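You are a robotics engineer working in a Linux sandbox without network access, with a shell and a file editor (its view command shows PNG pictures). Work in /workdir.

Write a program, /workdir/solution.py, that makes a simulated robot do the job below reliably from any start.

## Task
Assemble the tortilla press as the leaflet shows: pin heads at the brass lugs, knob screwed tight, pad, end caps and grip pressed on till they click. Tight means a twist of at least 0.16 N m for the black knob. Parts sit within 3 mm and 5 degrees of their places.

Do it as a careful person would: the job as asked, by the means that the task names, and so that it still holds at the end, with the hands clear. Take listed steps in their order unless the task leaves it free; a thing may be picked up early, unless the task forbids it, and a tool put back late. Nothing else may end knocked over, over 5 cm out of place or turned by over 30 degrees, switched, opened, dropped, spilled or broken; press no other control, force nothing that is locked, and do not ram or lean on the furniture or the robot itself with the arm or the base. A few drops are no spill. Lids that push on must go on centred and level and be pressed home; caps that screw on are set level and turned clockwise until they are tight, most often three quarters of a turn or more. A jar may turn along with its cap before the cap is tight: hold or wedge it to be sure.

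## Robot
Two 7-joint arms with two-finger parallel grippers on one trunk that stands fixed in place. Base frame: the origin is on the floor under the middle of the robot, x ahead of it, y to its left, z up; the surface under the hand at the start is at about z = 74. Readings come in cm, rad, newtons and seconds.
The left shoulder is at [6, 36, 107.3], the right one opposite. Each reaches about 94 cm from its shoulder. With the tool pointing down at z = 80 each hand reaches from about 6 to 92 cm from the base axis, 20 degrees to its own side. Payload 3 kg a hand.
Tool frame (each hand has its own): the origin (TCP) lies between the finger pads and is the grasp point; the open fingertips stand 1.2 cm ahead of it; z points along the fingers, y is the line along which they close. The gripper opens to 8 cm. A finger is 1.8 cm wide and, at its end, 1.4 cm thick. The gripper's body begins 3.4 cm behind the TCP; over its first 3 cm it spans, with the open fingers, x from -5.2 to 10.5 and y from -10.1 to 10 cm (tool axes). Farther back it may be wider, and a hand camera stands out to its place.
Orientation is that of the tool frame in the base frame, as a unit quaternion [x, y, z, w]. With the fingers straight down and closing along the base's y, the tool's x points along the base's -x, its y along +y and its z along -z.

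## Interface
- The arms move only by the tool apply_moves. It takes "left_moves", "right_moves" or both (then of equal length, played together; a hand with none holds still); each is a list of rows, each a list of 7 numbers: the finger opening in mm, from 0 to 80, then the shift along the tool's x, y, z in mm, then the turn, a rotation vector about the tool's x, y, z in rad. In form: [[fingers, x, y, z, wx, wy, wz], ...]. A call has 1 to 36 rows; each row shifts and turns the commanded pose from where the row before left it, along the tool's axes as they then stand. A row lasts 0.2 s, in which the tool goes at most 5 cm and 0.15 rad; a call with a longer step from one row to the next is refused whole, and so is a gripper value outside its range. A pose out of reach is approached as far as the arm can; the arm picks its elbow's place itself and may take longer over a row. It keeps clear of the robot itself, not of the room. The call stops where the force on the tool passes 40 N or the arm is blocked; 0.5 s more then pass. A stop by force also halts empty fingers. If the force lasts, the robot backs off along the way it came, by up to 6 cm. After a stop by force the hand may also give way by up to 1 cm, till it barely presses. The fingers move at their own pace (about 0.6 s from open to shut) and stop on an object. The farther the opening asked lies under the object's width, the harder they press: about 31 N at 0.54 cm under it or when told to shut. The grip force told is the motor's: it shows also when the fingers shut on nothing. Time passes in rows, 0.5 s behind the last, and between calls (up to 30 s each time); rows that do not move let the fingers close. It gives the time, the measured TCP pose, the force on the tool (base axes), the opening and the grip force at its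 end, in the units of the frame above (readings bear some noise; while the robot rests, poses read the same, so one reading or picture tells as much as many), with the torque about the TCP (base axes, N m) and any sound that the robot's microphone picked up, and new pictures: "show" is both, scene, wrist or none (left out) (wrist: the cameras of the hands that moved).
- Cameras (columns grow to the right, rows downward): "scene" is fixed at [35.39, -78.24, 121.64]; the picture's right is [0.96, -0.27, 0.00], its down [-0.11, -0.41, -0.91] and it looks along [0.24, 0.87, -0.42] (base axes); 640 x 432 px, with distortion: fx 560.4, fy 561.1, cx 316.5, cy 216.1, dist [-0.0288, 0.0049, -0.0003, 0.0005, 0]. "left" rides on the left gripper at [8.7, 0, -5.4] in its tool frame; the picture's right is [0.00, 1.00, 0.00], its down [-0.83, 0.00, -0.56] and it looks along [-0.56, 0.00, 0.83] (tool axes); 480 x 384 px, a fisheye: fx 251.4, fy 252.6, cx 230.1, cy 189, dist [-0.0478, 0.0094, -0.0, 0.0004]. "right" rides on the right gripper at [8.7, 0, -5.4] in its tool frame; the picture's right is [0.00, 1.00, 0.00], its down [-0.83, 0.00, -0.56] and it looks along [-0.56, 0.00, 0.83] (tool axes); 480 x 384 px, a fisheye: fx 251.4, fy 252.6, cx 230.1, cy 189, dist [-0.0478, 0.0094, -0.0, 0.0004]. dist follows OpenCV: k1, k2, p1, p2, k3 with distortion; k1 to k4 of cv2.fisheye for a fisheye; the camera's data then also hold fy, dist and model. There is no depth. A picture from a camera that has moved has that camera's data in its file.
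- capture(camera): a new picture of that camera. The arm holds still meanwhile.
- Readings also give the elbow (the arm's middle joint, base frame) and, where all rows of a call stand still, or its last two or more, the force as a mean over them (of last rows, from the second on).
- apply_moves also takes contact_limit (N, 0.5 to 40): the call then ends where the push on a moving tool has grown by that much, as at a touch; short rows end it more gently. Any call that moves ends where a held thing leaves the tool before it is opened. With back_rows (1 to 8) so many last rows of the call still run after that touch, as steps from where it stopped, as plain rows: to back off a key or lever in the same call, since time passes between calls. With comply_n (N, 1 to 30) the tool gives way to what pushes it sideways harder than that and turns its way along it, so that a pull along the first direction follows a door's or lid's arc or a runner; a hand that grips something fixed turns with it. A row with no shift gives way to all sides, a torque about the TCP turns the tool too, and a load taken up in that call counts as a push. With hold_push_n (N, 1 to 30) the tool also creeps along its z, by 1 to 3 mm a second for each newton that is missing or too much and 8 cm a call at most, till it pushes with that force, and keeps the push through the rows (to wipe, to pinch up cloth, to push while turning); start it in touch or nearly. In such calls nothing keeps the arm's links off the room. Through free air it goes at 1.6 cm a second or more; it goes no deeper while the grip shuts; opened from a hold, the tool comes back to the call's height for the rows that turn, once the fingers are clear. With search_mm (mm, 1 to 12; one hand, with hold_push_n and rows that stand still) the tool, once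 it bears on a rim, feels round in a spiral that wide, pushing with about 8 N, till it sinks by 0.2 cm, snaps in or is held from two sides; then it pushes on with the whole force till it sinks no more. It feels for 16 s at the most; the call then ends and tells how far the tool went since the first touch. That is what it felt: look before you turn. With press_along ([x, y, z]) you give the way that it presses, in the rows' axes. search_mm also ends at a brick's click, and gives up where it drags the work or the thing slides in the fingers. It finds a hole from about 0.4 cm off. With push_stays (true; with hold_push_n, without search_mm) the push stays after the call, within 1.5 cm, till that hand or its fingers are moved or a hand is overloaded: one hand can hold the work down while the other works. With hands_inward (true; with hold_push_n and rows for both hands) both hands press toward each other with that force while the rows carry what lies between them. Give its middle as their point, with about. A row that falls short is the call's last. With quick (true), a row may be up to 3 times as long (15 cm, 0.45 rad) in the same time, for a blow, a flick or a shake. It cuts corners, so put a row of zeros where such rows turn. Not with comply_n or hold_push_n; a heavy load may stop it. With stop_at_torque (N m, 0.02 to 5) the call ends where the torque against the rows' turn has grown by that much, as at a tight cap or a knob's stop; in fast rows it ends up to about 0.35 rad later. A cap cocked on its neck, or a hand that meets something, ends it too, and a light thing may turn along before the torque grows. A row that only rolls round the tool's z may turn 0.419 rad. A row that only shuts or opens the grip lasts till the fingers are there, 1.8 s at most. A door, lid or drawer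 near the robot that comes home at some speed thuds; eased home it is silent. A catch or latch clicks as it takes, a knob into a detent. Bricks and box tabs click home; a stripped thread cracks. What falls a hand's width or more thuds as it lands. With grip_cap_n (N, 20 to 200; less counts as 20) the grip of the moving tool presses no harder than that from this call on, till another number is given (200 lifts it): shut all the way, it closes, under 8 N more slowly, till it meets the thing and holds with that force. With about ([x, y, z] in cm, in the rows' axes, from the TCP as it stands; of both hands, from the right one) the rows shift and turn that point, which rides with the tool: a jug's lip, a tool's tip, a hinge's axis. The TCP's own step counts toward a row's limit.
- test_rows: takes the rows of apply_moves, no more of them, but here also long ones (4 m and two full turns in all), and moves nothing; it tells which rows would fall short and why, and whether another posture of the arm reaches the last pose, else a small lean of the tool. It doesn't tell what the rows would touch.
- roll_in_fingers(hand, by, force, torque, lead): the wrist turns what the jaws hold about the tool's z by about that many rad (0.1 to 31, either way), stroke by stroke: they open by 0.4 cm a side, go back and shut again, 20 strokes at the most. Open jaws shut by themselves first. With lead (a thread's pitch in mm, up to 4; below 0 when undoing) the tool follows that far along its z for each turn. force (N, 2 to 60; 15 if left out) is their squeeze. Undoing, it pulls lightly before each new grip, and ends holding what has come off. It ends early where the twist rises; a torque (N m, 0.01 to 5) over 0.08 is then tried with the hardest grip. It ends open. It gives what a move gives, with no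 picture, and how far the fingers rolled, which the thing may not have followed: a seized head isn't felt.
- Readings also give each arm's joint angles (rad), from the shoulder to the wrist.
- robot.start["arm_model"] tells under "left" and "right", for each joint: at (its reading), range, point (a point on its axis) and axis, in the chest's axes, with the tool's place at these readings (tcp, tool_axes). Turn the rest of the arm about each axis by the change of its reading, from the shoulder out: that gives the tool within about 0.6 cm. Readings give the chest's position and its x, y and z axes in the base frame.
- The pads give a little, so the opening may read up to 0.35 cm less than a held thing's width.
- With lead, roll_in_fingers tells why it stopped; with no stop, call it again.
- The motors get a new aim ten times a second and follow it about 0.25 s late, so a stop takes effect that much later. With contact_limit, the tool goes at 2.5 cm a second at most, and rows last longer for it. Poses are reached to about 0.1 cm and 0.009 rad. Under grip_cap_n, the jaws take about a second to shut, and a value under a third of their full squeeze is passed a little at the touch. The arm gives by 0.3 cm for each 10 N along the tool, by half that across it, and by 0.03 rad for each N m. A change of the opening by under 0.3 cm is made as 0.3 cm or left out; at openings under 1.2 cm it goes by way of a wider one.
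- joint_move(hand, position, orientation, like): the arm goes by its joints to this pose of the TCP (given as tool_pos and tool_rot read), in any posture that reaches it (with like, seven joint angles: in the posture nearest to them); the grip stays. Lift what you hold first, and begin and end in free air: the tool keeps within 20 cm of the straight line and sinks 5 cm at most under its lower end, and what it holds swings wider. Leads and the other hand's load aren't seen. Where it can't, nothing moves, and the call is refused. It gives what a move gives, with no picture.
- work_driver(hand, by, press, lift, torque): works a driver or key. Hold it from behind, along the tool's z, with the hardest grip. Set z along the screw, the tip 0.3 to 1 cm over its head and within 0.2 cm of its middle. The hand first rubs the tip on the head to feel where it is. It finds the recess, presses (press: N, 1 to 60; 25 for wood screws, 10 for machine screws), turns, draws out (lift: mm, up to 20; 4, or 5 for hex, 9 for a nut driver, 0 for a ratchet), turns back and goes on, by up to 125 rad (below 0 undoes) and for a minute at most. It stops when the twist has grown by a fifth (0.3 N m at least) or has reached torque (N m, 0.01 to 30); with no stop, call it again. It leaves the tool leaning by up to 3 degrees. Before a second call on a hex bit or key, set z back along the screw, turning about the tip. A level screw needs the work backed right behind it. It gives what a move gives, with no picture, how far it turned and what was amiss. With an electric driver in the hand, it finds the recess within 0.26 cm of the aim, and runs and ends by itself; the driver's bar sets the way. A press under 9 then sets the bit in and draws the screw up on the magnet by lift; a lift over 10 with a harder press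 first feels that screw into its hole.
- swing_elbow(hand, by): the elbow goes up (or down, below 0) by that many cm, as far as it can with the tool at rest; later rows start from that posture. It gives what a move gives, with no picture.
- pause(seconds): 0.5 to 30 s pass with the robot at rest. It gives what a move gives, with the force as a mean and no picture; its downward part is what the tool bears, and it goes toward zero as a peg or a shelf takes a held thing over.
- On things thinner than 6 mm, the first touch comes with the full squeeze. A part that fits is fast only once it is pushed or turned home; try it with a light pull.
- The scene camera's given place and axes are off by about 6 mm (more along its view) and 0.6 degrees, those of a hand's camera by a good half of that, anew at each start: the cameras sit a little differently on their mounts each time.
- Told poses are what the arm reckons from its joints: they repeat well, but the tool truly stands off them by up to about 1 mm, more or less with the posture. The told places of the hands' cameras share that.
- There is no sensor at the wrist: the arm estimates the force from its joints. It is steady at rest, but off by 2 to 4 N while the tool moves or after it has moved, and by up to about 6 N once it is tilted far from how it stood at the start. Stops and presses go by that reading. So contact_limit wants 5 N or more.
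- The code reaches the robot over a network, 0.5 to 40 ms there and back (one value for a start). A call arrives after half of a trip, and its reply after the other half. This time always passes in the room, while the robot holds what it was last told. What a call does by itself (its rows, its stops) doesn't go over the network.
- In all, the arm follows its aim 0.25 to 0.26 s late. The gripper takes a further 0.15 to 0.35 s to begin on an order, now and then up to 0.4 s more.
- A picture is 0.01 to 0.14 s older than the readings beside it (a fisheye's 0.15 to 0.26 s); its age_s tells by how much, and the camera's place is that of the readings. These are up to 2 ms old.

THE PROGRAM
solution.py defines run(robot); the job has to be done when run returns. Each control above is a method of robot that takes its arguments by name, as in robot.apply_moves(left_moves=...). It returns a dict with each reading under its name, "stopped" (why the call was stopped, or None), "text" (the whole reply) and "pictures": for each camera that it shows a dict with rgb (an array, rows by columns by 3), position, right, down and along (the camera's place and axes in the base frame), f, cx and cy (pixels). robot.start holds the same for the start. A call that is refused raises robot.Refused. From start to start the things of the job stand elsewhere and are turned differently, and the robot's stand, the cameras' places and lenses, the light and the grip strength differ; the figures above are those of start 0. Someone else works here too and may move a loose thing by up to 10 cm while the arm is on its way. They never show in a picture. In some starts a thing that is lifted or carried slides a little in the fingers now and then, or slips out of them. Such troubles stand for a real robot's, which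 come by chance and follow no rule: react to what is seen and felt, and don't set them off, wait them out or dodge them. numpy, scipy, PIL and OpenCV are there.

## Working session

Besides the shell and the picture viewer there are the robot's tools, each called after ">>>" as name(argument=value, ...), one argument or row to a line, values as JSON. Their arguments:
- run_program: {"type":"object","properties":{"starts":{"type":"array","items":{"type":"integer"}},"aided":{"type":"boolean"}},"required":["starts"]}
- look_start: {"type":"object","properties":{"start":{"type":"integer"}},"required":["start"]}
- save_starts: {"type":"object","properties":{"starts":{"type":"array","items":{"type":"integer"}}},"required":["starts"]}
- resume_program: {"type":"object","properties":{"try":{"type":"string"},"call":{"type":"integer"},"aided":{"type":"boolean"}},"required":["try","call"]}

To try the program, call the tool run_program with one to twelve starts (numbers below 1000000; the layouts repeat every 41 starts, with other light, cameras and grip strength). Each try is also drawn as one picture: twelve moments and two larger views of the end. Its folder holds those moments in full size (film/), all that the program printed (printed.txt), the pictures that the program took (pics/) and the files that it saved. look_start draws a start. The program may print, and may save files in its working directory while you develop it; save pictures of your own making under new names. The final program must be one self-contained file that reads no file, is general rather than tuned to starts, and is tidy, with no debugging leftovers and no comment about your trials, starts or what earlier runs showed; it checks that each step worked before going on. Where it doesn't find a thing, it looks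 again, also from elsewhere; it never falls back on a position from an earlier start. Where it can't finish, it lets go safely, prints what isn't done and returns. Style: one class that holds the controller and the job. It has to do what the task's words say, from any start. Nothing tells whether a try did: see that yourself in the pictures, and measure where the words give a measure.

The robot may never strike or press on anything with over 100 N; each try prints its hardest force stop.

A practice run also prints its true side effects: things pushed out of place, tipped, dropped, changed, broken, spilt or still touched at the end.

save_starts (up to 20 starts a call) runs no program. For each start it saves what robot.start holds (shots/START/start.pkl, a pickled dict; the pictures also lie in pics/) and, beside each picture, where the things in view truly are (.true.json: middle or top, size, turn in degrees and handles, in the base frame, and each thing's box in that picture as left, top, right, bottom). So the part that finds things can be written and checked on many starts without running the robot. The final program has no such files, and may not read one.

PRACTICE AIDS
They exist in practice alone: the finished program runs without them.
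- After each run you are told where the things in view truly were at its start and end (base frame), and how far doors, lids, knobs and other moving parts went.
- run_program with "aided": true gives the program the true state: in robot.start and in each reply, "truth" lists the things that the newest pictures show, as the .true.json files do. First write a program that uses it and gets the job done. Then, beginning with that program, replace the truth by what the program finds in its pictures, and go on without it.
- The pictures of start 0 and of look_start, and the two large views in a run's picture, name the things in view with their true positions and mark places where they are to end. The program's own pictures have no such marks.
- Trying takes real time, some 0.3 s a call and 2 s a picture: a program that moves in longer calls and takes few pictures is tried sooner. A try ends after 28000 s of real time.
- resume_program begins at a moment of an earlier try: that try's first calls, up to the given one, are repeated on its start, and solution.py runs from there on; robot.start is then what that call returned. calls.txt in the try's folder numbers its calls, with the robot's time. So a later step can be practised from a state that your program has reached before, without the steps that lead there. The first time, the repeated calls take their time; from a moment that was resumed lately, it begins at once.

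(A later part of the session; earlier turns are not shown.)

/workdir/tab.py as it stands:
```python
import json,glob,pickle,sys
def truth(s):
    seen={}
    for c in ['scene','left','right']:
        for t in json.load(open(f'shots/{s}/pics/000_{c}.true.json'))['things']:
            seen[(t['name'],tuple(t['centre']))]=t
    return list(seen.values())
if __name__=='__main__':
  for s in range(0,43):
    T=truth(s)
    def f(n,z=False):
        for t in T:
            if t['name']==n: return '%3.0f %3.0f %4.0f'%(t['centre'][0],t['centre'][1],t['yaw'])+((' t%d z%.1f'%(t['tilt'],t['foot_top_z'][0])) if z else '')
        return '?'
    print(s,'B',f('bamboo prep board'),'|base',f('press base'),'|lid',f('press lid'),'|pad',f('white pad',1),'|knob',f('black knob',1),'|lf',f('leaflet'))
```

```bash
cd /workdir; cat src/d_job.py
```

```text
# ---------------------------------------------------------------- the robot at work

TRIES = 8                                # how often a step is begun before the job is given up


class PressAssembly:
    """Moves the arms, keeps track of the parts and does the job."""

    def __init__(self, robot):
        self.robot, self.reading = robot, robot.start
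        self.aim = {hand: self.tool(hand) for hand in SIDE}
        self.fingers = dict.fromkeys(SIDE, 8.0)
        self.mount = dict.fromkeys(SIDE, UPRIGHT)
        self.board = self.press = self.held = None
        self.loose, self.fitted, self.cradles = [], [], []

    # ------------------------------------------------------------ moving

    def tool(self, hand):
        turned = Rotation.from_quat(self.reading[f"{hand}_tool_rot"]).as_rotvec()
        return twist(np.r_[self.reading[f"{hand}_tool_pos"], turned])

    def opening(self, hand):
        return self.reading[f"{hand}_opening"]

    def drive(self, hand, path, pace=4.5, **options):
        """Moves the tool through poses, at most pace cm a row. Tells whether it ended at a touch."""
        poses = [self.aim[hand]]
        for goal in path:
            start, way = poses[-1], untwist(inv(poses[-1]) @ goal)
            count = int(max(norm(way[:3]) / pace, norm(way[3:]) / 0.12)) + 1
            poses += [start @ twist(way * (k + 1) / count) for k in range(count)]
        for first in range(0, len(poses) - 1, 36):
            part = poses[first:first + 37]
            rows = [np.r_[self.fingers[hand], untwist(inv(a) @ b)] * np.repeat([10, 1], [4, 3]) for a, b in zip(part, part[1:])]
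            self.reading = self.robot.apply_moves(**{f"{hand}_moves": np.round(rows, 6).tolist()}, **options)
            if self.take_note(hand, part[-1], bool(options)):
                return True
        return False

    def take_note(self, hand, aim, may_touch=False):
        """Keeps track of the commanded pose after a move, and raises what went wrong in it."""
        lag, stop = untwist(inv(aim) @ self.tool(hand)), self.reading["stopped"]
        on_aim = not stop and norm(lag[:3]) < 0.15 and norm(lag[3:]) < 0.01
        self.aim[hand] = aim @ twist(0.3 * lag) if on_aim else self.tool(hand)
        if "left the tool" in self.reading["text"]:
            self.lose_hold()
            raise RuntimeError("a part slipped out of the fingers")
        if "out of reach" in self.reading["text"] or (stop and not may_touch):
            raise RuntimeError(f"the {hand} arm was held up")
        return bool(stop)

    def set_fingers(self, hand, opening):
        self.fingers[hand] = min(opening, 8.0)
        self.drive(hand, [self.aim[hand]] * 2)
        return self.opening(hand)

    def home_in(self, hand, goal):
        """Works off what friction in the joints leaves of a move."""
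        self.drive(hand, [goal], 1.0)
        for _ in range(4):
            if norm((self.tool(hand) - goal)[:3, 3]) > 0.07:
                self.aim[hand] = self.tool(hand)
                self.drive(hand, [goal])

    def travel(self, hand, goal, alone=True):
        """Goes to a pose over the top of all things. Long ways are taken by the joints, which keeps the elbow in."""
        if alone and apart(self.aim[OTHER[hand]], PARK[OTHER[hand]]) > 2:
            self.travel(OTHER[hand], PARK[OTHER[hand]], alone=False)
        start, holding = self.aim[hand], self.held and self.held.hand == hand
        load = carry(self.held.hold, self.held.part.kind.shape.corners) if holding else np.array([(0, 0, 1.5)])
        far = apart(start, goal) > 12 or norm(untwist(inv(start) @ goal)[3:]) > 0.5
        height = BOARD + 9.6 + 2 * far + max(-(load @ pose[Z, :3]).min() for pose in (start, goal))
        up, over = (shift(z=max(height - pose[Z, 3], 0)) @ pose for pose in (start, goal))
        if far:
            self.drive(hand, [up], 3.0)
            try:
                self.reading = self.robot.joint_move(hand=hand, position=over[:3, 3].tolist(), like=posture(hand, over),
                                                     orientation=Rotation.from_matrix(over[:3, :3]).as_quat().tolist())
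            except self.robot.Refused as refusal:
                raise RuntimeError(f"the {hand} arm can't get to its place") from refusal
            self.take_note(hand, over)
        self.drive(hand, [goal] if far else [up, over, goal], 3.0)

    def rise(self, hand, by=4.0):
        self.drive(hand, [shift(z=by) @ self.aim[hand]], 1.2)

    def easiest(self, tools, opening, hands=SIDE):
        """The hand, and that of the tool poses, which is the least trouble."""
        efforts = np.array([effort(hand, tools, self.board) for hand in hands]) + crowding(tools, opening, self.posts())
        which, index = np.unravel_index(efforts.argmin(), efforts.shape)
        return list(hands)[which], index

    # ------------------------------------------------------------ looking

    def bodies(self, but=None):
        """The shapes and poses of the known things that aren't in a hand."""
        return [(part.kind.shape, part.pose) for part in [self.press, *self.loose] if part and part is not but]

    def posts(self, *but):
        parts = [part for part in [self.press, *self.loose] if all(part is not other for other in but)]
        return np.vstack([posts_at(part.kind.posts, part.pose) for part in parts] + self.cradles)

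    def view(self, hand):
        fingers = [(finger_shape(self.opening(hand)), self.tool(hand))]
        return make_view(self.reading["pictures"][hand], self.mount[hand], fingers, hand)

    def look(self, hand):
        """A picture with the arm at rest. It also tells how a held part now sits in the fingers."""
        self.drive(hand, [self.aim[hand]] * 3, show="wrist")
        view = self.view(hand)
        if self.held and self.held.hand == hand:
            self.sense_hold(view)
            view.screens.append((self.held.part.kind.shape, self.tool(hand) @ self.held.hold))
        return view

    def look_from(self, hand, tool):
        if not self.held:
            self.fingers[hand] = 8.0
        self.travel(hand, within_reach(hand, tool))
        return self.look(hand)

    def look_around(self, pose, height):
        """Two pictures of a place, along and against its x axis."""
        hand = self.held.hand if self.held else "left" if pose[Y, 3] > 0 else "right"
        return [self.look_from(hand, shift(z=height) @ level(pose) @ flip) for flip in FLIPS[::-1]]

    def sense_hold(self, view):
        tool, shape = self.tool(view.hand), self.held.part.kind.shape
        guesses = [tool @ turn(Y, pitch) @ self.held.hold for pitch in range(-12, 13, 3)]
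        slid = search([view], shape, guesses, lattice(0.9, 0.15, tool[:3, [X, Z]].T))
        same, *moved = (refine([view], shape, pose, HELD, tool) for pose in (tool @ self.held.hold, *slid[:2]))
        best = max(moved, key=lambda fit: fit.share)
        best = best if best.share > max(1.3 * same.share, SEEN) else same
        if best.share > GLIMPSED:
            self.held.hold = inv(tool) @ best.pose

    def find(self, kind, views, frame, half, count=1, but=None):
        """Up to count fits of a kind of part within half of a frame on the board, the surest first."""
        others, fits = self.bodies(but), []
        frame = shift(z=BOARD - frame[Z, 3] + min(carry(kind.rests[0], kind.shape.centre)[Z], 2.4)) @ frame
        likely = [(strength, point) for strength, point in spots(views, kind, frame, half, 0.25 if kind.shape.radius < 8 else 0.45, others)
                  if inset(self.board, point) > min(kind.shape.radius - 10, 0) and carry(inv(self.board), point)[X] < BOARD_HALF[X] + 1]
        for strength, point in likely[:count + 2]:
            showing = sorted((view for view in views if in_frame(view, project(view, UPRIGHT, point))),
                             key=lambda view: norm(view.camera[:3, 3] - point))
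            if strength > 0.4 and showing:
                nearest = [view for view in showing if view.hand == showing[0].hand][:2]
                fit = settle(nearest, kind, point, BOARD if inset(self.board, point) > 0 else TABLE, others)
                fits += [(fit.share * min(strength, 1.3), fit)] * bool(fit.share > (SEEN if kind.shape.radius < 8 else GLIMPSED))
        return [fit for _, fit in sorted(fits, key=lambda pair: -pair[0])[:count]]

    def survey(self, views=()):
        """Finds the press and the parts still to be fitted; while any is missing it looks from more places."""
        views, wanted = list(views), [step.name for step in STEPS[len(self.fitted):]]
        kinds = {"press": self.press_kind(), **{name: kind for name, kind in KINDS.items() if name in wanted}}
        for ahead, yaw in ((-10, 0), (2, 0), (-4, 80), (-4, -80)):
            views += [self.look_from(hand, self.board @ shift(ahead, aside, 19) @ turn(Z, yaw) @ DOWN)
                      for hand, aside in (("left", 3), ("left", 29), ("right", -22))]
            self.press, self.loose = None, []
            for name in sorted(kinds, key=lambda name: -np.prod(kinds[name].outline)):
                for fit in self.find(kinds[name], views, self.board, BOARD_HALF + 8, max(wanted.count(name), 1)):
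                    part = SimpleNamespace(name=name, kind=kinds[name], pose=fit.pose)
                    self.press, self.loose = (part, self.loose) if name == "press" else (self.press, [*self.loose, part])
            if self.press and len(self.loose) == len(wanted):
                break
        if not self.press:
            raise RuntimeError("the base is nowhere to be seen")

    def track(self, part, views):
        """Refits a part that is about where it was."""
        shape, others = part.kind.shape, self.bodies(part)
        turned = [shift(*part.pose[:3, 3]) @ turn(Z, yaw) @ shift(*-part.pose[:3, 3]) @ part.pose for yaw in (0, -3, 3)]
        fits = [refine(views, shape, pose, LYING, others=others)
                for pose in (part.pose, search(views, shape, turned, lattice(1.2, 0.2), others)[0])]
        fit = max(fits, key=lambda fit: fit.evidence)
        if fit.share < SEEN:
            raise RuntimeError(f"the {part.name} isn't where it was")
        part.pose = fit.pose

    def locate(self, part):
        """Takes a close look at a loose part, following it if it has been moved."""
        for _ in range(3):
            middle = shift(*carry(part.pose, part.kind.shape.centre)) @ shift(*-part.pose[:3, 3]) @ part.pose
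            views = self.look_around(middle, BOARD + 10 + part.kind.shape.radius / 2 - middle[Z, 3])
            fits = self.find(part.kind, views, level(middle), (14, 14), but=part)
            if not fits:
                break
            part.pose = fits[0].pose
            if norm(carry(part.pose, part.kind.shape.centre)[:2] - middle[:2, 3]) < 2.5:
                return
        self.survey()
        raise RuntimeError(f"the {part.name} had to be searched for")

    def find_board(self):
        """Finds the board in the first pictures, or else from higher up."""
        kind, views = KINDS["board"], [self.view(hand) for hand in SIDE]
        for ahead in (42, 58, None):
            fits = [settle(views, kind, point, BOARD) for _, point in spots(views, kind, shift(60, 0, BOARD), (40, 70), 1.0)[:2]]
            fit = max(fits, key=lambda fit: fit.evidence)
            if fit.share > GLIMPSED:
                self.board = shift(*fit.pose[:2, 3], BOARD) @ turn(Z, (heading(fit.pose) + 90) % 180 - 90)
                return views
            if ahead:
                views += [self.look_from(hand, shift(ahead, 18 * side, 106) @ DOWN) for hand, side in SIDE.items()]
        raise RuntimeError("the board is nowhere to be seen")

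    def calibrate(self, hand):
        """Finds how a camera truly sits on its hand, from pictures of the base from four sides."""
        over = shift(*self.press.pose[:3, 3]) @ turn(Z, bearing(hand, self.press.pose @ DOWN) - 45 * SIDE[hand])
        self.mount[hand] = UPRIGHT
        views = [self.look_from(hand, over @ shift(z=height) @ turn(Z, roll) @ DOWN)
                 for roll, height in ((135, 13), (45, 18), (-45, 13), (-135, 18))]

        def base(values):
            return self.press.pose @ twist([*values[:2], 0, 0, 0, values[2]])

        def place(values, k):
            slip = shift(*values[9 + 3 * k:12 + 3 * k])
            return views[k].camera @ inv(twist(values[3:9])) @ inv(views[k].camera) @ slip @ base(values)
        spread = [1, 1, 0.1] + [0.3] * 3 + [0.006] * 3 + [0.03] * 12
        values = adjust(views, self.press.kind.shape, place, spread, reaches=(14, 12, 10, 8, 6, 5, 4, 3, 2, 2))
        if min(judge([view], self.press.kind.shape, place(values, k)).share for k, view in enumerate(views)) < SEEN:
            self.survey()
            raise RuntimeError("the base moved while the camera was measured")
        self.mount[hand], self.press.pose = twist(values[3:9]), base(values)

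    # ------------------------------------------------------------ the press so far

    def press_kind(self):
        """The base with all that is fitted to it, as one kind of part."""
        parts = [(KINDS["base"], UPRIGHT)] + [(part.kind, part.place) for part in self.fitted]
        shape = make_shape([carry(place, solid) for of, place in parts for solid in of.shape.solids], KINDS["base"].shape.rings)
        posts = np.vstack([posts_at(of.posts, place) for of, place in parts])
        return kind(shape, RED if self.fitted else STEEL, (16, 16), posts, [(0, 0, 0)])

    def seat(self, step):
        """Where a step's part belongs, given how its host now lies."""
        host = next((part for part in self.fitted if part.name == step.host), None)
        return self.press.pose @ (host.place @ inv(host.step.seat) if host else UPRIGHT) @ step.seat

    def track_press(self, views):
        """Refits the press, and then singly the base and those parts that have play."""
        self.track(self.press, views)
        if self.fitted:
            others = [(part.kind.shape, self.press.pose @ part.place) for part in self.fitted]
            self.press.pose = refine(views, KINDS["base"].shape, self.press.pose, LYING, others=others).pose
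            for part in self.fitted:
                if part.name in ("lid", "lever"):
                    self.measure(part, views)

    def measure(self, part, views, along=0.0):
        """Refits a fitted part, which may be off by along cm in the way that it went in. Tells whether it was seen."""
        pose, shape = self.press.pose @ part.place, part.kind.shape
        others = [(KINDS["base"].shape, self.press.pose)] + [
            (other.kind.shape, self.press.pose @ other.place) for other in self.fitted if other is not part]
        if along:
            pose = search(views, shape, [pose], np.outer(np.arange(-along, along, 0.1), pose[:3, :3] @ part.step.way), others)[0]
        fit = refine(views, shape, pose, FITTED, pose, others)
        if fit.share > GLIMPSED:
            moved = inv(self.press.pose) @ fit.pose @ inv(part.place)
< truncated lines 264-313 >
...turn(Z, -4), low], 0.4)
        raise RuntimeError("the fingers cling to a part")

    def put_down(self, pose):
        """Sets the held part down on the board, turned as in pose."""
        hand, held = self.held.hand, self.held
        pose = shift(z=BOARD - carry(pose, held.part.kind.shape.corners)[:, Z].min()) @ pose
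        self.travel(hand, shift(z=3) @ pose @ inv(held.hold))
        self.look(hand)
        self.drive(hand, [shift(z=-0.3) @ pose @ inv(held.hold)], 0.2, contact_limit=6)
        self.let_go(hand)

    def free_places(self, part):
        """Poses of a part all over the board, and the effort that crowding and distance add to each."""
        lying = shift(z=-carry(part.pose, part.kind.shape.corners)[:, Z].min()) @ shift(*-part.pose[:2, 3]) @ part.pose
        frames = np.array([self.board @ shift(u, v) for u in range(-14, 13, 2) for v in range(-34, 35, 2)])
        frames = (frames[:, None] @ np.array([turn(Z, yaw) for yaw in range(0, 360, 20)])).reshape(-1, 4, 4)
        own = posts_at(part.kind.posts, lying)
        room = elbow_room(own, frames, self.posts(part))
        edge = (inset(self.board, carry(frames, own[:, :3] * [1, 1, 0])) - own[:, 2]).min(-1)
        efforts = price((4 - room) / 2.5, (4 - edge) / 3.5) + norm(frames[:, :2, 3] - part.pose[:2, 3], axis=1) / 100
        return (frames @ lying)[efforts < TOO_HARD], efforts[efforts < TOO_HARD]

    def move_aside(self, part, kind, sequel):
        """Carries a part to the free place from which the sequel, a function of its pose, is easiest."""
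        places, efforts = self.free_places(part)
        carrying = taking(kind, part.pose, self.board, self.posts(part)) + taking(kind, places, self.board, self.posts(part))
        totals = carrying + (efforts + sequel(places))[:, None, None]
        if not totals.size or totals.min() > TOO_HARD:
            raise RuntimeError(f"no hand can take the {part.name} where it lies")
        place, which, index = np.unravel_index(totals.argmin(), totals.shape)
        self.pick(list(SIDE)[which], part, kind, index)
        self.put_down(places[place])

    def set_aside(self):
        """Puts the held part down on a free place."""
        held = self.held
        held.part.pose = level(self.tool(held.hand) @ held.hold)
        places, efforts = self.free_places(held.part)
        tools = places @ inv(held.hold)
        self.put_down(places[(efforts + effort(held.hand, tools, self.board) + crowding(tools, 5.0, self.posts())).argmin()])

    def tip_over(self, part):
        """Gives a part that lies wrong a quarter turn: the hand takes it leaning one way and sets it down leaning
        the other. It first brings it to a place where its top faces the arm."""
        top = part.pose[:3, Z if part.pose[Z, Z] > -0.7 else Y]
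        frame = shift(*carry(part.pose, part.kind.shape.centre)) @ turn(Z, np.degrees(np.arctan2(top[Y], top[X])))
        corners = carry(inv(frame) @ part.pose, part.kind.shape.corners)
        hub = inv(part.pose) @ frame @ shift(0.3, 0, max(corners[:, Z].min() + 1.7, corners[:, Z].max() - 1.6))
        leans = hub @ np.array([turn(Y, 45), turn(Y, -27)]) @ DOWN
        upright, leaning = (SimpleNamespace(grasps=grasps, width=np.ptp(corners[:, Y])) for grasps in (hub @ FLIPS, leans))

        def tipping(poses):
            facing = np.stack([np.abs(wrist_roll(hand, poses @ hub @ DOWN) - 45 * side + 160 * side) for hand, side in SIDE.items()], -1)
            return taking(leaning, poses, self.board, self.posts(part)).sum(-1) + price(facing / 35)
        if inset(self.board, frame[:3, 3]) < 3 or tipping(part.pose).min() > 3:
            self.move_aside(part, upright, lambda poses: tipping(poses).min(-1))
        else:
            self.pick(list(SIDE)[tipping(part.pose).argmin()], part, leaning, 0)
            self.put_down(part.pose @ leans[1] @ inv(leans[0]))

    def take(self, step):
        """Ends holding a step's part in a way that lets the hand fit it."""
        kind = step.kind
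        for _ in range(7):
            if all(part.name != step.name for part in self.loose):
                self.survey()
            part = next((part for part in self.loose if part.name == step.name), None)
            if part is None:
                raise RuntimeError(f"the {step.name} is nowhere to be seen")
            self.locate(part)
            seat = seating(step, self.press.pose, self.board)

            def direct(poses):
                return pairing(kind, taking(kind, poses, self.board, self.posts(part)), seat)
            if part.pose[Z, Z] < 0.9:
                self.tip_over(part)
            elif direct(part.pose).min() > TOO_HARD:
                self.move_aside(part, kind, lambda poses: direct(poses).min((-1, -2)))
            else:
                which, index = np.unravel_index(direct(part.pose).argmin(), seat.shape)
                self.pick(list(SIDE)[which], part, kind, index)
                if kind.even:
                    self.held.hold = self.held.hold @ kind.grasps[index] @ inv(kind.grasps[seat[which].argmin()])
                return
        raise RuntimeError(f"the {step.name} can't be brought into a fit position")

    def place_base(self):
        """Drags the base to where both arms can reach all of its joints."""
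        for _ in range(4):
            plan = plan_drag(self.press.pose, self.board, self.loose, self.posts(self.press))
            if plan is None:
                return
            hand, grasp, poses = plan
            before = self.press.pose
            self.grasp(hand, self.press, grasp, 2 * LUG_SIDE)
            poses = [self.press.pose @ inv(before) @ pose for pose in poses]
            lifts = [0.9 if inset(self.board, carry(pose, (-grasp[X, 3], 0, 0))) > 0 else 0.25 for pose in poses]
            path = [shift(z=lift) @ pose @ grasp for lift, pose in zip(lifts, poses)]
            snagged = self.drive(hand, path, 0.8, contact_limit=25)
            self.drive(hand, [shift(z=-lifts[-1]) @ self.aim[hand]], 0.2, contact_limit=20)
            self.press.pose = level(self.tool(hand) @ inv(grasp))
            self.press.pose[Z, 3] = BOARD
            self.let_go(hand, 2.0)
            self.locate(self.press)
            if snagged:
                self.survey()

    # ------------------------------------------------------------ fitting

    def seat_tool(self, step, back):
        """The tool's pose that puts the held part back cm short of its seat."""
        return self.seat(step) @ shift(*-step.way * back) @ inv(self.held.hold)

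    def short_by(self, step):
        return -(inv(self.seat(step)) @ self.tool(self.held.hand) @ self.held.hold)[:3, 3] @ step.way

    def line_up(self, step):
        """Brings the held part before its joint, looking at both from above and from close by."""
        hand, views = self.held.hand, []
        if step.name == "lid":
            self.travel(hand, self.seat_tool(step, 7))
            self.look(hand)
        else:
            over = level(self.seat_tool(step, 0) @ DOWN)
            over[:3, 3] = carry(self.press.pose @ step.joint, (0, 0, 0))
            over[Z, 3] = max(over[Z, 3] + 8, BOARD + 12.5)
            sides = [within_reach(hand, over @ shift(y=aside) @ DOWN) for aside in (-5, 5)]
            views.append(self.look_from(hand, min(sides, key=lambda tool: apart(tool, self.press.pose) - 2 * apart(tool, over))))
            self.track_press(views)
            self.travel(hand, shift(z=3.5) @ self.seat_tool(step, step.entry + 1.2))
        if self.drive(hand, [self.seat_tool(step, step.entry + 1.2)], 0.5, contact_limit=9):
            raise RuntimeError(f"the {step.name} met something on its way")
        views.append(self.look(hand))
        if step.name != "lid":
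            self.track_press(views)

    def lower(self, step):
        """Lowers the lid or the lever between its lugs, swaying it so that it finds the gap."""
        hand = self.held.hand
        self.home_in(hand, self.seat_tool(step, step.entry + 0.3))
        backs = np.linspace(step.entry + 0.2, step.entry - 0.6, 33)
        self.drive(hand, [self.seat_tool(step, back) @ shift(y=0.22 * np.sin(k * np.pi / 4)) for k, back in enumerate(backs)])
        self.drive(hand, [self.seat_tool(step, -0.5)], 0.12, contact_limit=7)

    def push_on(self, step):
        """Presses the pad onto the rib, or the knob onto its stud, feeling for the way in."""
        hand = self.held.hand
        self.home_in(hand, self.seat_tool(step, step.entry + 0.25))
        self.drive(hand, [self.aim[hand]] * 3, hold_push_n=28 if step.name == "pad" else 8, search_mm=3)

    def slide_in(self, step):
        """Pushes a pin, a cap or the grip along its axis, in stages, watching that the press stays put."""
        hand = self.held.hand
        self.home_in(hand, self.seat_tool(step, step.entry + 0.3))
        for back in [*np.arange(step.entry - 1.0, 0.8, -1.5), -0.1]:
            touched = self.drive(hand, [self.seat_tool(step, back)], 0.12, contact_limit=6)
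            if touched:
                return
            self.look(hand)

    def fit(self, step):
        """Puts the held part on its seat; backs off if it doesn't get there."""
        self.line_up(step)
        {"lid": self.lower, "lever": self.lower, "pad": self.push_on, "knob": self.push_on}.get(step.name, self.slide_in)(step)
        hand, part = self.held.hand, self.held.part
        if step.name == "grip" and self.short_by(step) < step.entry - 1:
            self.press_grip(step)
        elif self.short_by(step) > 0.4:
            self.drive(hand, [self.seat_tool(step, step.entry + 1.2)], 0.4)
            raise RuntimeError(f"the {step.name} didn't go in")
        self.held, part.step, part.place = None, step, inv(self.press.pose) @ self.seat(step)
        self.fitted.append(part)
        self.press.kind = self.press_kind()
        self.let_go(hand)

    def press_grip(self, step):
        """Presses the grip home while the other hand backs the press."""
        hand = self.held.hand
        helper, stops = OTHER[hand], self.press.pose @ BACKSTOP @ FLIPS
        stop = stops[effort(helper, stops, self.board, self.tool(hand)).argmin()]
        clear = shift(*self.press.pose[:3, X] * 0.7) @ stop
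        self.fingers[helper] = 1.5
        self.travel(helper, shift(z=4) @ clear, alone=False)
        self.drive(helper, [clear, stop], 0.3, contact_limit=7)
        self.drive(hand, [self.seat_tool(step, -1.5)], 0.06, contact_limit=30)
        self.drive(helper, [clear, shift(z=5) @ clear], 1.0)

    def inspect(self, part):
        """Looks at the press around a fitted part and refits both."""
        views = self.look_around(self.press.pose @ part.step.joint @ turn(Z, 90), BOARD + 14 - (self.press.pose @ part.step.joint)[Z, 3])
        self.track_press(views)
        return self.measure(part, views, 1.5)

    def click_cap(self):
        """Squeezes the pin's head and the cap together between the fingers."""
        pin, cap = self.fitted[-2:]
        tools = self.press.pose @ cap.step.joint @ shift(0, 0.585, 0.25) @ FLIPS
        hand, index = self.easiest(tools, 8.0)
        views = [self.look_from(hand, tools[index] @ shift(z=-7.5))]
        self.track_press(views)
        self.measure(pin, views, 1.0), self.measure(cap, views, 1.0)
        ends = carry(pin.place, (-1.1, 0, 0))[Y], carry(cap.place, (-0.9, 0, 0))[Y]
        tool = self.press.pose @ cap.step.joint @ shift(0, np.mean(ends), 0.25) @ FLIPS[index]
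        self.home_in(hand, tool @ shift(z=-2.3))
        if self.drive(hand, [tool], 0.15, contact_limit=6):
            raise RuntimeError("a finger landed on the pin's head or on the cap")
        if abs(self.set_fingers(hand, 0) - 7.35) > 0.2:
            raise RuntimeError("the cap didn't click")
        self.let_go(hand)

    def screw_knob(self):
        """Rolls the knob down its stud until the twist shows that it is tight."""
        knob = self.fitted[-1]
        tools = self.press.pose @ knob.place @ knob.kind.grasps
        hand, index = self.easiest(tools, 4.8)
        self.fingers[hand], tool = 4.8, tools[index]
        self.travel(hand, tool @ shift(z=-4))
        self.drive(hand, [tool], 0.5, contact_limit=9)
        for _ in range(9):
            self.reading = self.robot.roll_in_fingers(hand=hand, by=9, force=20, torque=0.25, lead=1)
            self.aim[hand], self.fingers[hand] = self.tool(hand), self.opening(hand)
            if "rose to the torque" in self.reading["text"]:
                self.rise(hand)
                return
            self.drive(hand, [shift(z=(self.tool(hand) - tool)[Z, 3]) @ tool])
        raise RuntimeError("the knob doesn't get tight")

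    def secure(self, step):
        part = self.fitted[-1]
        self.inspect(part)
        if step.name == "cap":
            self.click_cap()
        if step.name == "knob":
            self.screw_knob()
            self.inspect(part)

    def do_step(self, step):
        if len(self.fitted) <= next(k for k, other in enumerate(STEPS) if other is step):
            if not self.held:
                self.take(step)
            self.fit(step)
        self.secure(step)

    # ------------------------------------------------------------ the job

    def clear_hands(self):
        """Frees the hands that hold no part and lifts both clear."""
        for hand in SIDE:
            holding = self.held and self.held.hand == hand
            if self.fingers[hand] == 0 and (not holding or self.opening(hand) < 0.8):
                self.let_go(hand)
            if self.aim[hand][Z, 3] < BOARD + 10:
                self.rise(hand)

    def recover(self, attempt):
        """After a setback: clears the hands and looks where the press now is. A part in hand that blocks the view,
        or that has failed again and again, is put down to be taken anew."""
        self.clear_hands()
        if self.held and (self.held.part.name == "lid" or attempt % 3 == 0):
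            self.set_aside()
        if self.press:
            self.locate(self.press)

    def persist(self, action, *arguments):
        for attempt in range(TRIES):
            try:
                if attempt:
                    self.recover(attempt)
                return action(*arguments)
            except RuntimeError:
                if attempt == TRIES - 1:
                    raise

    def run(self):
        try:
            self.persist(self.survey, self.find_board())
            self.cradles = [posts_at(CRADLE, part.pose) for part in self.loose if part.name == "pin"]
            self.persist(self.place_base)
            for hand in ("right", "left"):
                self.persist(self.calibrate, hand)
            for step in STEPS:
                self.persist(self.do_step, step)
            print("The press is assembled.")
        except RuntimeError as setback:
            print(f"Not finished, as {setback}.")
        for hand in SIDE:
            self.travel(hand, PARK[hand], alone=False)


def run(robot):
    PressAssembly(robot).run()
```

```bash
cd /workdir; sed -n 255,320p src/d_job.py; cat dev/tail.py; cat dev/ut.py; cat dev/pads.py; cat lg; ls dev runs
```

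```text
        """Refits a fitted part, which may be off by along cm in the way that it went in. Tells whether it was seen."""
        pose, shape = self.press.pose @ part.place, part.kind.shape
        others = [(KINDS["base"].shape, self.press.pose)] + [
            (other.kind.shape, self.press.pose @ other.place) for other in self.fitted if other is not part]
        if along:
            pose = search(views, shape, [pose], np.outer(np.arange(-along, along, 0.1), pose[:3, :3] @ part.step.way), others)[0]
        fit = refine(views, shape, pose, FITTED, pose, others)
        if fit.share > GLIMPSED:
            moved = inv(self.press.pose) @ fit.pose @ inv(part.place)
            for other in self.fitted:
                if other is part or other.step.host == part.name:
                    other.place = moved @ other.place
            self.press.kind = self.press_kind()
        return fit.share > GLIMPSED

    def misfit(self, part):
        """A fitted part's shift and turn from its seat, in its own axes."""
        return untwist(inv(self.seat(part.step)) @ self.press.pose @ part.place)

    # ------------------------------------------------------------ handling

    def grasp(self, hand, part, grasp, width):
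        """Takes hold of a part after a last look at it."""
        self.fingers[hand] = min(width + 2.0, 8.0)
        self.travel(hand, part.pose @ grasp @ shift(z=-7.5))
        self.track(part, [self.look(hand)])
        self.close_on(hand, part.pose @ grasp, width)
        slack = untwist(inv(self.tool(hand)) @ part.pose @ grasp) * [1, 0, 1, 0, 1, 0]
        return twist(slack) @ inv(grasp)

    def close_on(self, hand, tool, width):
        self.drive(hand, [tool @ shift(z=-4.5)])
        if self.drive(hand, [tool], 0.5, contact_limit=9) and norm((self.tool(hand) - tool)[:3, 3]) > 0.4:
            raise RuntimeError("the fingers met something on the way down")
        if abs(self.set_fingers(hand, 0) - width) > 0.35:
            raise RuntimeError("the fingers didn't close on the part")

    def pick(self, hand, part, kind, index):
        hold = self.grasp(hand, part, kind.grasps[index], kind.width)
        self.held = SimpleNamespace(part=part, hand=hand, hold=hold)
        self.loose = [other for other in self.loose if other is not part]
        self.rise(hand)

    def lose_hold(self):
        """Notes that the held part is loose again, about where the hand is."""
        if self.held:
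            self.held.part.pose = self.tool(self.held.hand) @ self.held.hold
            self.loose.insert(0, self.held.part)
            self.held = None

    def let_go(self, hand, gap=0.9):
        """Opens the fingers and lifts them clear; if they still cling to something, it wriggles them free."""
        self.lose_hold()
        low = self.aim[hand]
        for _ in range(3):
            self.set_fingers(hand, self.opening(hand) + gap)
            if not self.drive(hand, [shift(z=3.5) @ low], 0.4, contact_limit=7):
                return
            self.drive(hand, [low, low @ turn(Z, 4), low @ turn(Z, -4), low], 0.4)
        raise RuntimeError("the fingers cling to a part")

    def put_down(self, pose):
        """Sets the held part down on the board, turned as in pose."""
        hand, held = self.held.hand, self.held
        pose = shift(z=BOARD - carry(pose, held.part.kind.shape.corners)[:, Z].min()) @ pose
        self.travel(hand, shift(z=3) @ pose @ inv(held.hold))


# ================= DEV RECORDER (never part of the final file) =================
import pickle, re, time, traceback, functools
np.set_printoptions(precision=2, suppress=True, linewidth=200)
_LOG = open('log.txt', 'w'); _S = SimpleNamespace(n=0, depth=0, truth=None, job=None, calls=0, views=0, t0=time.time())
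def log(*a): print(' ' * _S.depth + ' '.join(str(x) for x in a), file=_LOG, flush=True)
_NAMES = {'press': 'press base', 'base': 'press base', 'lid': 'press lid', 'lever': 'press lever', 'grip': 'wooden grip', 'knob': 'black knob', 'pad': 'white pad', 'pin': 'steel pin', 'cap': 'black end cap'}
def _err(name, pose):
    ts = [t for t in (_S.truth or []) if t['name'] == _NAMES.get(name)]
    if not ts: return 'no truth'
    c = carry(pose, KINDS['base' if name == 'press' else name].shape.centre - ((0, 0, .6) if name in ('press', 'base') else 0))
    t = min(ts, key=lambda t: norm(c - t['centre']))
    return 'err %s dyaw %.1f tilt %s' % (c - t['centre'], (np.degrees(np.arctan2(pose[1, 0], pose[0, 0])) - t['yaw'] + 90) % 360 - 180, t['tilt'])
class _Robot:
    def __init__(s, r): s.r = r; s.start = r.start; s.Refused = r.Refused; _S.truth = r.start.get('truth')
    def __getattr__(s, name):
        def call(**kw):
            rep = getattr(s.r, name)(**kw); _S.calls += 1
            if rep.get('pictures'): _S.truth = rep.get('truth')
            hand = kw.get('hand') or ('left' if 'left_moves' in kw else 'right')
            notes = [l[:150] for l in rep['text'].split('\n') if l.strip() and not re.match(r'(left_|right_|clock|chest|left joints|right joints|stops so|hardest|picture|truth)', l)]
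            opts = {k: v for k, v in kw.items() if not k.endswith('moves') and k not in ('show', 'hand', 'position', 'orientation', 'like')}
            if name == 'joint_move': opts = 't %.0f elbow %s q3 %.2f' % (rep['clock'], np.round(rep[hand + '_elbow']), rep[hand + '_joint angles'][2])
            if notes or opts:
                log('.%d' % _S.calls, hand[0], name[:5], opts, 'at', np.array(rep[hand + '_tool_pos']), 'F', rep[hand + '_contact_force'], 'op', rep[hand + '_opening'], *notes)
            return rep
        return call
def _wrap(name):
    f = getattr(PressAssembly, name)
    @functools.wraps(f)
    def g(self, *a, **k):
        what = [getattr(x, 'name', x) for x in a if isinstance(x, str) or hasattr(x, 'name')]
        log('>', name, *what, '@%d' % _S.calls); _S.depth += 1
        try: return f(self, *a, **k)
        except RuntimeError as e:
            if not getattr(e, 'told', 0): log('!! SETBACK', e); e.told = 1
            raise
        finally: _S.depth -= 1
    setattr(PressAssembly, name, g)
for _n in 'survey calibrate locate place_base do_step pick put_down move_aside tip_over line_up lower push_on slide_in press_grip inspect click_cap screw_knob recover straighten nudge push_pin'.split():
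    if hasattr(PressAssembly, _n): _wrap(_n)
def _after(name):
    def deco(h):
        f = getattr(PressAssembly, name)
        def g(self, *a, **k):
            r = f(self, *a, **k); h(self, r, *a, **k); return r
        setattr(PressAssembly, name, g)
    return deco
@_after('view')
def _(self, v, hand):
    _S.views += 1; v.name = 'v%03d' % _S.views; p = dict(self.reading['pictures'][hand]); p['rgb'] = cv2.imencode('.png', p['rgb'])[1]
    state = dict(board=self.board, press=self.press and self.press.pose, fitted=[(q.name, q.place) for q in self.fitted], loose=[(q.name, q.pose) for q in self.loose],
                 held=self.held and (self.held.part.name, self.held.hand, self.held.hold), mount=self.mount[hand], hand=hand)
    pickle.dump(dict(pic=p, truth=_S.truth, read={k: x for k, x in self.reading.items() if k not in ('pictures', 'truth')}, state=state), open(v.name + '.pkl', 'wb'))
_refine = refine
def refine(*a, **k): _S.fit = _refine(*a, **k); return _S.fit
def _share(views, shape, pose, others=()): return '%s share %.2f' % ([v.name for v in views], judge(views, shape, pose, others).share)
@_after('track')
def _(self, r, part, views): log('track', part.name, _share(views, part.kind.shape, part.pose, self.bodies(part)), _err(part.name, part.pose))
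@_after('measure')
def _(self, r, part, views, *a): log('measure', part.name, [v.name for v in views], 'share %.2f' % _S.fit.share, 'misfit', self.misfit(part) * np.repeat([1, 57.3], 3), _err(part.name, self.press.pose @ part.place))
@_after('sense_hold')
def _(self, r, v): log('hold', _share([v], self.held.part.kind.shape, self.tool(v.hand) @ self.held.hold), min((untwist(self.held.hold @ g) * np.repeat([1, 57.3], 3) for g in self.held.part.kind.grasps), key=norm), _err(self.held.part.name, self.tool(v.hand) @ self.held.hold))
@_after('find')
def _(self, r, kind, views, *a, **k):
    name = next((n for n in KINDS if KINDS[n] is kind), 'press')
    log('find', name, views[-1].name, *['| share %.2f at %s h %.0f up %.2f %s' % (f.share, f.pose[:3, 3], heading(f.pose), f.pose[2, 2], _err(name, f.pose)) for f in r])
@_after('calibrate')
def _(self, r, hand): log('mount', untwist(self.mount[hand]) * np.repeat([1, 57.3], 3), _err('press', self.press.pose))
@_after('home_in')
def _(self, r, hand, goal): log('home_in', hand[0], untwist(inv(goal) @ self.tool(hand)) * np.repeat([1, 57.3], 3))
@_after('short_by')
def _(self, r, step): log('short_by %.2f' % r)
@_after('set_fingers')
def _(self, r, hand, op): log('fingers', hand[0], '%.1f' % op, r)
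TRIES = 4
def dev_run(job): job.run()
def run(robot):
    job = PressAssembly(_Robot(robot))
    try: dev_run(job)
    except Exception: log(traceback.format_exc()); print(traceback.format_exc()[-700:])
    log('calls', _S.calls, 'views', _S.views, 'clock', job.reading['clock'], 'real %.0f' % (time.time() - _S.t0))
    print('setbacks:', [l.strip()[11:] for l in open('log.txt') if '!! SETBACK' in l])
import sys,pickle,glob,time,json
sys.path.insert(0,'/workdir/dev'); sys.path.insert(0,'/workdir')
from sol import *
np.set_printoptions(precision=2,suppress=True,linewidth=170)
def toolpose(r,h):
    T=np.eye(4); T[:3,3]=r[h+'_tool_pos']; T[:3,:3]=Rotation.from_quat(r[h+'_tool_rot']).as_matrix(); return T
def view_of(pic,r,mount=np.eye(4)):
    h=min(('left','right'),key=lambda h:norm(np.array(r[h+'_tool_pos'])-pic['position']))
    T=toolpose(r,h); v=make_view(pic,mount,[(finger_shape(r[h+"_opening"]),T)],h); v.rgb=pic['rgb']; v.hand=h; v.tool=T; v.opening=r[h+'_opening']; return v
def load(path,mount=None):
    x=pickle.load(open(path if path.endswith('.pkl') else path+'.pkl','rb')); st=x.get('state')
    if x['pic']['rgb'].ndim<3: x['pic']['rgb']=cv2.imdecode(x['pic']['rgb'],1)
    if isinstance(mount,dict): mount=mount[st['hand']]
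    v=view_of(x['pic'],x['read'],mount if mount is not None else st['mount'] if st else np.eye(4)); v.truth=x['truth']; v.name=path.split('/')[-1][:4]; v.state=st; v.read=x['read']; v.pic=x['pic']; return v
def V(run,*ns,mount=None):
    d=glob.glob('/workdir/runs/%03d_*'%run)[0] if isinstance(run,int) else glob.glob('/workdir/runs/%s*'%run)[0]
    return [load('%s/v%03d'%(d,n),mount) for n in ns]
DEG=np.repeat([1,57.3],3)
def start_views(s):
    r=pickle.load(open(f'/workdir/shots/{s}/start.pkl','rb')); vs=[view_of(r['pictures'][h],r) for h in('left','right')]
    for v in vs: v.name=f'{s}{v.hand[0]}'
    return vs
def tile(v,uvs,size=(480,384),crop=True,label='',pad=24,gamma=.7):
    cols=[(0,255,0),(255,0,255),(0,255,255),(255,255,0)]
    if not isinstance(uvs,list): uvs=[uvs]
    al=np.vstack(uvs[:1]) if uvs else np.zeros((0,2)); al=al[(al[:,0]>0)&(al[:,0]<480)&(al[:,1]>0)&(al[:,1]<384)]
    if crop and len(al)>1: c=(al.min(0)+al.max(0))/2; k=(np.array(size)/(al.max(0)-al.min(0)+pad)).min()
    else: c=np.array([240,192]); k=size[0]/480
    A=np.array([[-k,0,size[0]/2+k*c[0]],[0,-k,size[1]/2+k*c[1]]])
    t=cv2.warpAffine((255*(v.rgb/255.)**gamma).astype(np.uint8),A,size,flags=cv2.INTER_CUBIC)
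    for i,uv in enumerate(uvs):
        for u in uv@A[:,:2].T+A[:,2]:
            x,y=int(round(u[0])),int(round(u[1]))
            if 0<=x<size[0]-1 and 0<=y<size[1]-1: t[y:y+1+(k>2),x:x+1+(k>2)]=cols[i%4]
    cv2.putText(t,(getattr(v,'name','')+' '+label),(3,13),0,.42,(255,255,0)); return t
def sheet(tiles,cols,out='/workdir/m0.png'):
    tiles=list(tiles)
    while len(tiles)%cols: tiles.append(tiles[0]*0)
    cv2.imwrite(out,np.vstack([np.hstack(tiles[i:i+cols]) for i in range(0,len(tiles),cols)])[...,::-1])
import os; os.chdir('/workdir')
from tab import truth
NAMES={'board':'bamboo prep board','base':'press base','lid':'press lid','lever':'press lever','grip':'wooden grip','knob':'black knob','pad':'white pad','pin':'steel pin','cap':'black end cap'}
def things(T,name): return [t for t in T if t['name']==NAMES[name]]
def err(name,pose,T):
    """error of the centre and of yaw against the nearest true thing"""
    c=carry(pose,KINDS[name].shape.centre); ts=things(T,name)
    if not ts: return None,None,None
    t=min(ts,key=lambda t:norm(c-t['centre'])); ax=pose[:3,0]
    return c-t['centre'],(np.degrees(np.arctan2(ax[1],ax[0]))-t['yaw']-90+180)%360-180,t
def restof(name,pose): return int(np.argmax([r[2,:3]@pose[2,:3] for r in KINDS[name].rests]))
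def true_pose(name,t):
    K=KINDS[name]; P=turn(Z,t['yaw']+90); c=carry(P,K.shape.centre); P=shift(*(np.array(t['centre'])-c))@P
    if name in('base','board','lid'): P[2,3]=BOARD
    return P
def true_world(s):
    T=truth(s); w={n:[true_pose(n,t) for t in things(T,n)] for n in NAMES}
    loose=[SimpleNamespace(name=n,kind=KINDS[n],pose=p) for n in w if n not in('board','base') for p in w[n]]
    return w['board'][0],w['base'][0],loose
def job_of(v,press=None):
    st=v.state; j=PressAssembly.__new__(PressAssembly); j.board=st['board']; j.cradles=[]; j.held=None; j.reading=v.read
    j.loose=[SimpleNamespace(name=n,kind=KINDS[n],pose=p) for n,p in st['loose']]
    j.fitted=[SimpleNamespace(name=n,kind=KINDS[n],place=p,step=STEPS[k]) for k,(n,p) in enumerate(st['fitted'])]
    j.press=None if st['press'] is None else SimpleNamespace(name='press',kind=j.press_kind(),pose=st['press'] if press is None else press)
    if st['held']: j.held=SimpleNamespace(part=SimpleNamespace(name=st['held'][0],kind=KINDS[st['held'][0]]),hand=st['held'][1],hold=st['held'][2])
    return j
def show(name,f,T):
    e,dy,t=err('base' if name=='press' else name,f.pose,T)
    if e is None: return 'share %.2f no truth'%f.share
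    if name in('press','base'): e=e-[0,0,.6]
    return 'share %.2f ev %.0f rest %d err %s dyaw %.1f tilt %s'%(f.share,f.evidence,restof('base' if name=='press' else name,f.pose),e,dy,t['tilt'])
from ut import *
I=np.eye(4)
cams=[[v] for s in range(43) for v in start_views(s)]
for run in ('024_start38','025_start3'):
    vs=[load('runs/%s/v%03d'%(run,n),I) for n in range(1,60,1)]
    for h in SIDE: cams.append([v for v in vs if v.hand==h and v.opening<7.9][:8]+[v for v in vs if v.hand==h and v.opening>7.9][:4])
names='a ztop ztip i w0 w1 w2 b g0 g1'.split(); d=np.array([.92,-.63,.86,-.05,.92,.9,.82,.85,1.43,1.42])
def segs(d,o):
    a,zt,zp,i,w0,w1,w2,b,g0,g1=d
    S=[((a,i,zp),(a,w1,zp)),((a,w0,zt),(a,w1,zp)),((-b,i,zt),(-b,w2,zt)),((-b,w2,zt),(a,w2,zt)),((a,i,zt),(a,w0,zt)),((a,i,zt),(a,i,zp)),((a,g0,zt),(a,g1,zp))]
    t=np.linspace(.2,.8,5)[:,None]; P=[];T=[]
    for s in(-1,1):
        for p,q in S:
            p,q=(np.array([x[0],s*(o/2+x[1]),x[2]]) for x in(p,q)); P.append(p+t*(q-p)); T.append(0*t+unit(q-p))
    return np.vstack(P),np.vstack(T)
def px(v,m,P): return project(v,v.camera@inv(twist(m))@inv(v.camera)@v.tool,P)
ms=np.zeros((len(cams),6)); sig=np.r_[.2,.2,.3,[.004]*3]
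tk=np.arange(-1,1.01,.1); moves=np.array(list(product(tk,tk,tk*1.3)))
for c,vs in enumerate(cams):
    tot=0
    for v in vs:
        P,T=segs(d,v.opening); p=px(v,ms[c],P); nr=unit((px(v,ms[c],P+.05*T)-p)[:,::-1]*[-1,1])
        sl=np.array([px(v,e,P)-p for e in np.eye(6)[:3]*.1])*10
        tot=tot+agreement(v,p+np.tensordot(moves,sl,1),nr,1.5).mean(1)
    ms[c,:3]=moves[tot.argmax()]
for it,reach in enumerate((4,3,3,3,3,2,2,2,2)):
    n=len(d); H=np.diag(np.r_[[1/.3**2]*n,np.tile(1/sig**2,len(cams))]); g=np.r_[np.zeros(n),-(ms/sig**2).ravel()]; stats=[]
    for c,vs in enumerate(cams):
        for v in vs:
            P,T=segs(d,v.opening); p=px(v,ms[c],P); nr=unit((px(v,ms[c],P+.05*T)-p)[:,::-1]*[-1,1])
            off,cl=snap(v,SimpleNamespace(pixels=p,normals=nr),reach)
            J=np.column_stack([((px(v,ms[c],segs(d+e,v.opening)[0])-p)*nr).sum(1)/1e-4*(it>0) for e in np.eye(n)*1e-4]+[((px(v,ms[c]+e,P)-p)*nr).sum(1)/1e-4 for e in np.eye(6)*1e-4])
            w=cl/(1+(off*2.5/reach)**2); ix=np.r_[:n,n+6*c:n+6*c+6]; H[np.ix_(ix,ix)]+=J.T*w@J; g[ix]+=J.T*w@off; stats.append((off,cl))
    x=np.linalg.solve(H,g); d=d+x[:n]; ms+=x[n:].reshape(-1,6)
print(dict(zip(names,np.round(d,3)))); off,cl=np.array(stats).transpose(1,0,2).reshape(2,-1,2,7,5)
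print('clarity',cl.mean((0,1,3)),'rms',np.sqrt((cl*off**2).sum((0,1,3))/cl.sum((0,1,3))))
print('mean',ms[:86].mean(0)*DEG,'sd',ms[:86].std(0)*DEG); print(ms[86:]*DEG); print(ms[[76,77,6,7]]*DEG)
pickle.dump((d,ms),open('/tmp/pads.pkl','wb'))
sheet([tile(v,[px(v,ms[c],segs(d,v.opening)[0][35:])],size=(240,240),pad=16) for c in (0,5,11,20,33,41,52,63,70,77,80,85,86,87,88,89,14,27) for v in cams[c][:1]],6)
#!/bin/bash
# lg run from to : condensed log
f=/workdir/runs/${1%_*}_start${1#*_}/log.txt
grep -v "joint t" $f | sed -e 's/stopped in row \([0-9]*\) ([a-z]* hand): the force on the tool changed.*/TOUCH row \1/' -e "s/apply {'contact_limit': \([0-9]*\)}/cl\1/" -e "s/\['\(v[0-9]*\)'\]/\1/" -e 's/  */ /g' | sed -n "${2:-1},${3:-9999}p" | cut -c1-${4:-190}
dev:
cal32.pkl
feas.py
lib0.py
lib1.py
m1.py
m2.py
m3.py
m4.py
measure.py
mont.py
pads.py
shapes.py
sol.py
t1.py
t2.py
t3.py
t4.py
tail.py
ut.py
vis.py
x1.py

runs:
002_start1
005_start0
006_start0
007_start32
008_start38
009_start38
010_start38
011_start38
012_start38
013_start38
014_start38
015_start38
016_start38
017_start38
018_start22
018_start35
019_start9
020_start38
021_start38
022_start38
023_start38
024_start38
025_start3
025_start38
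```

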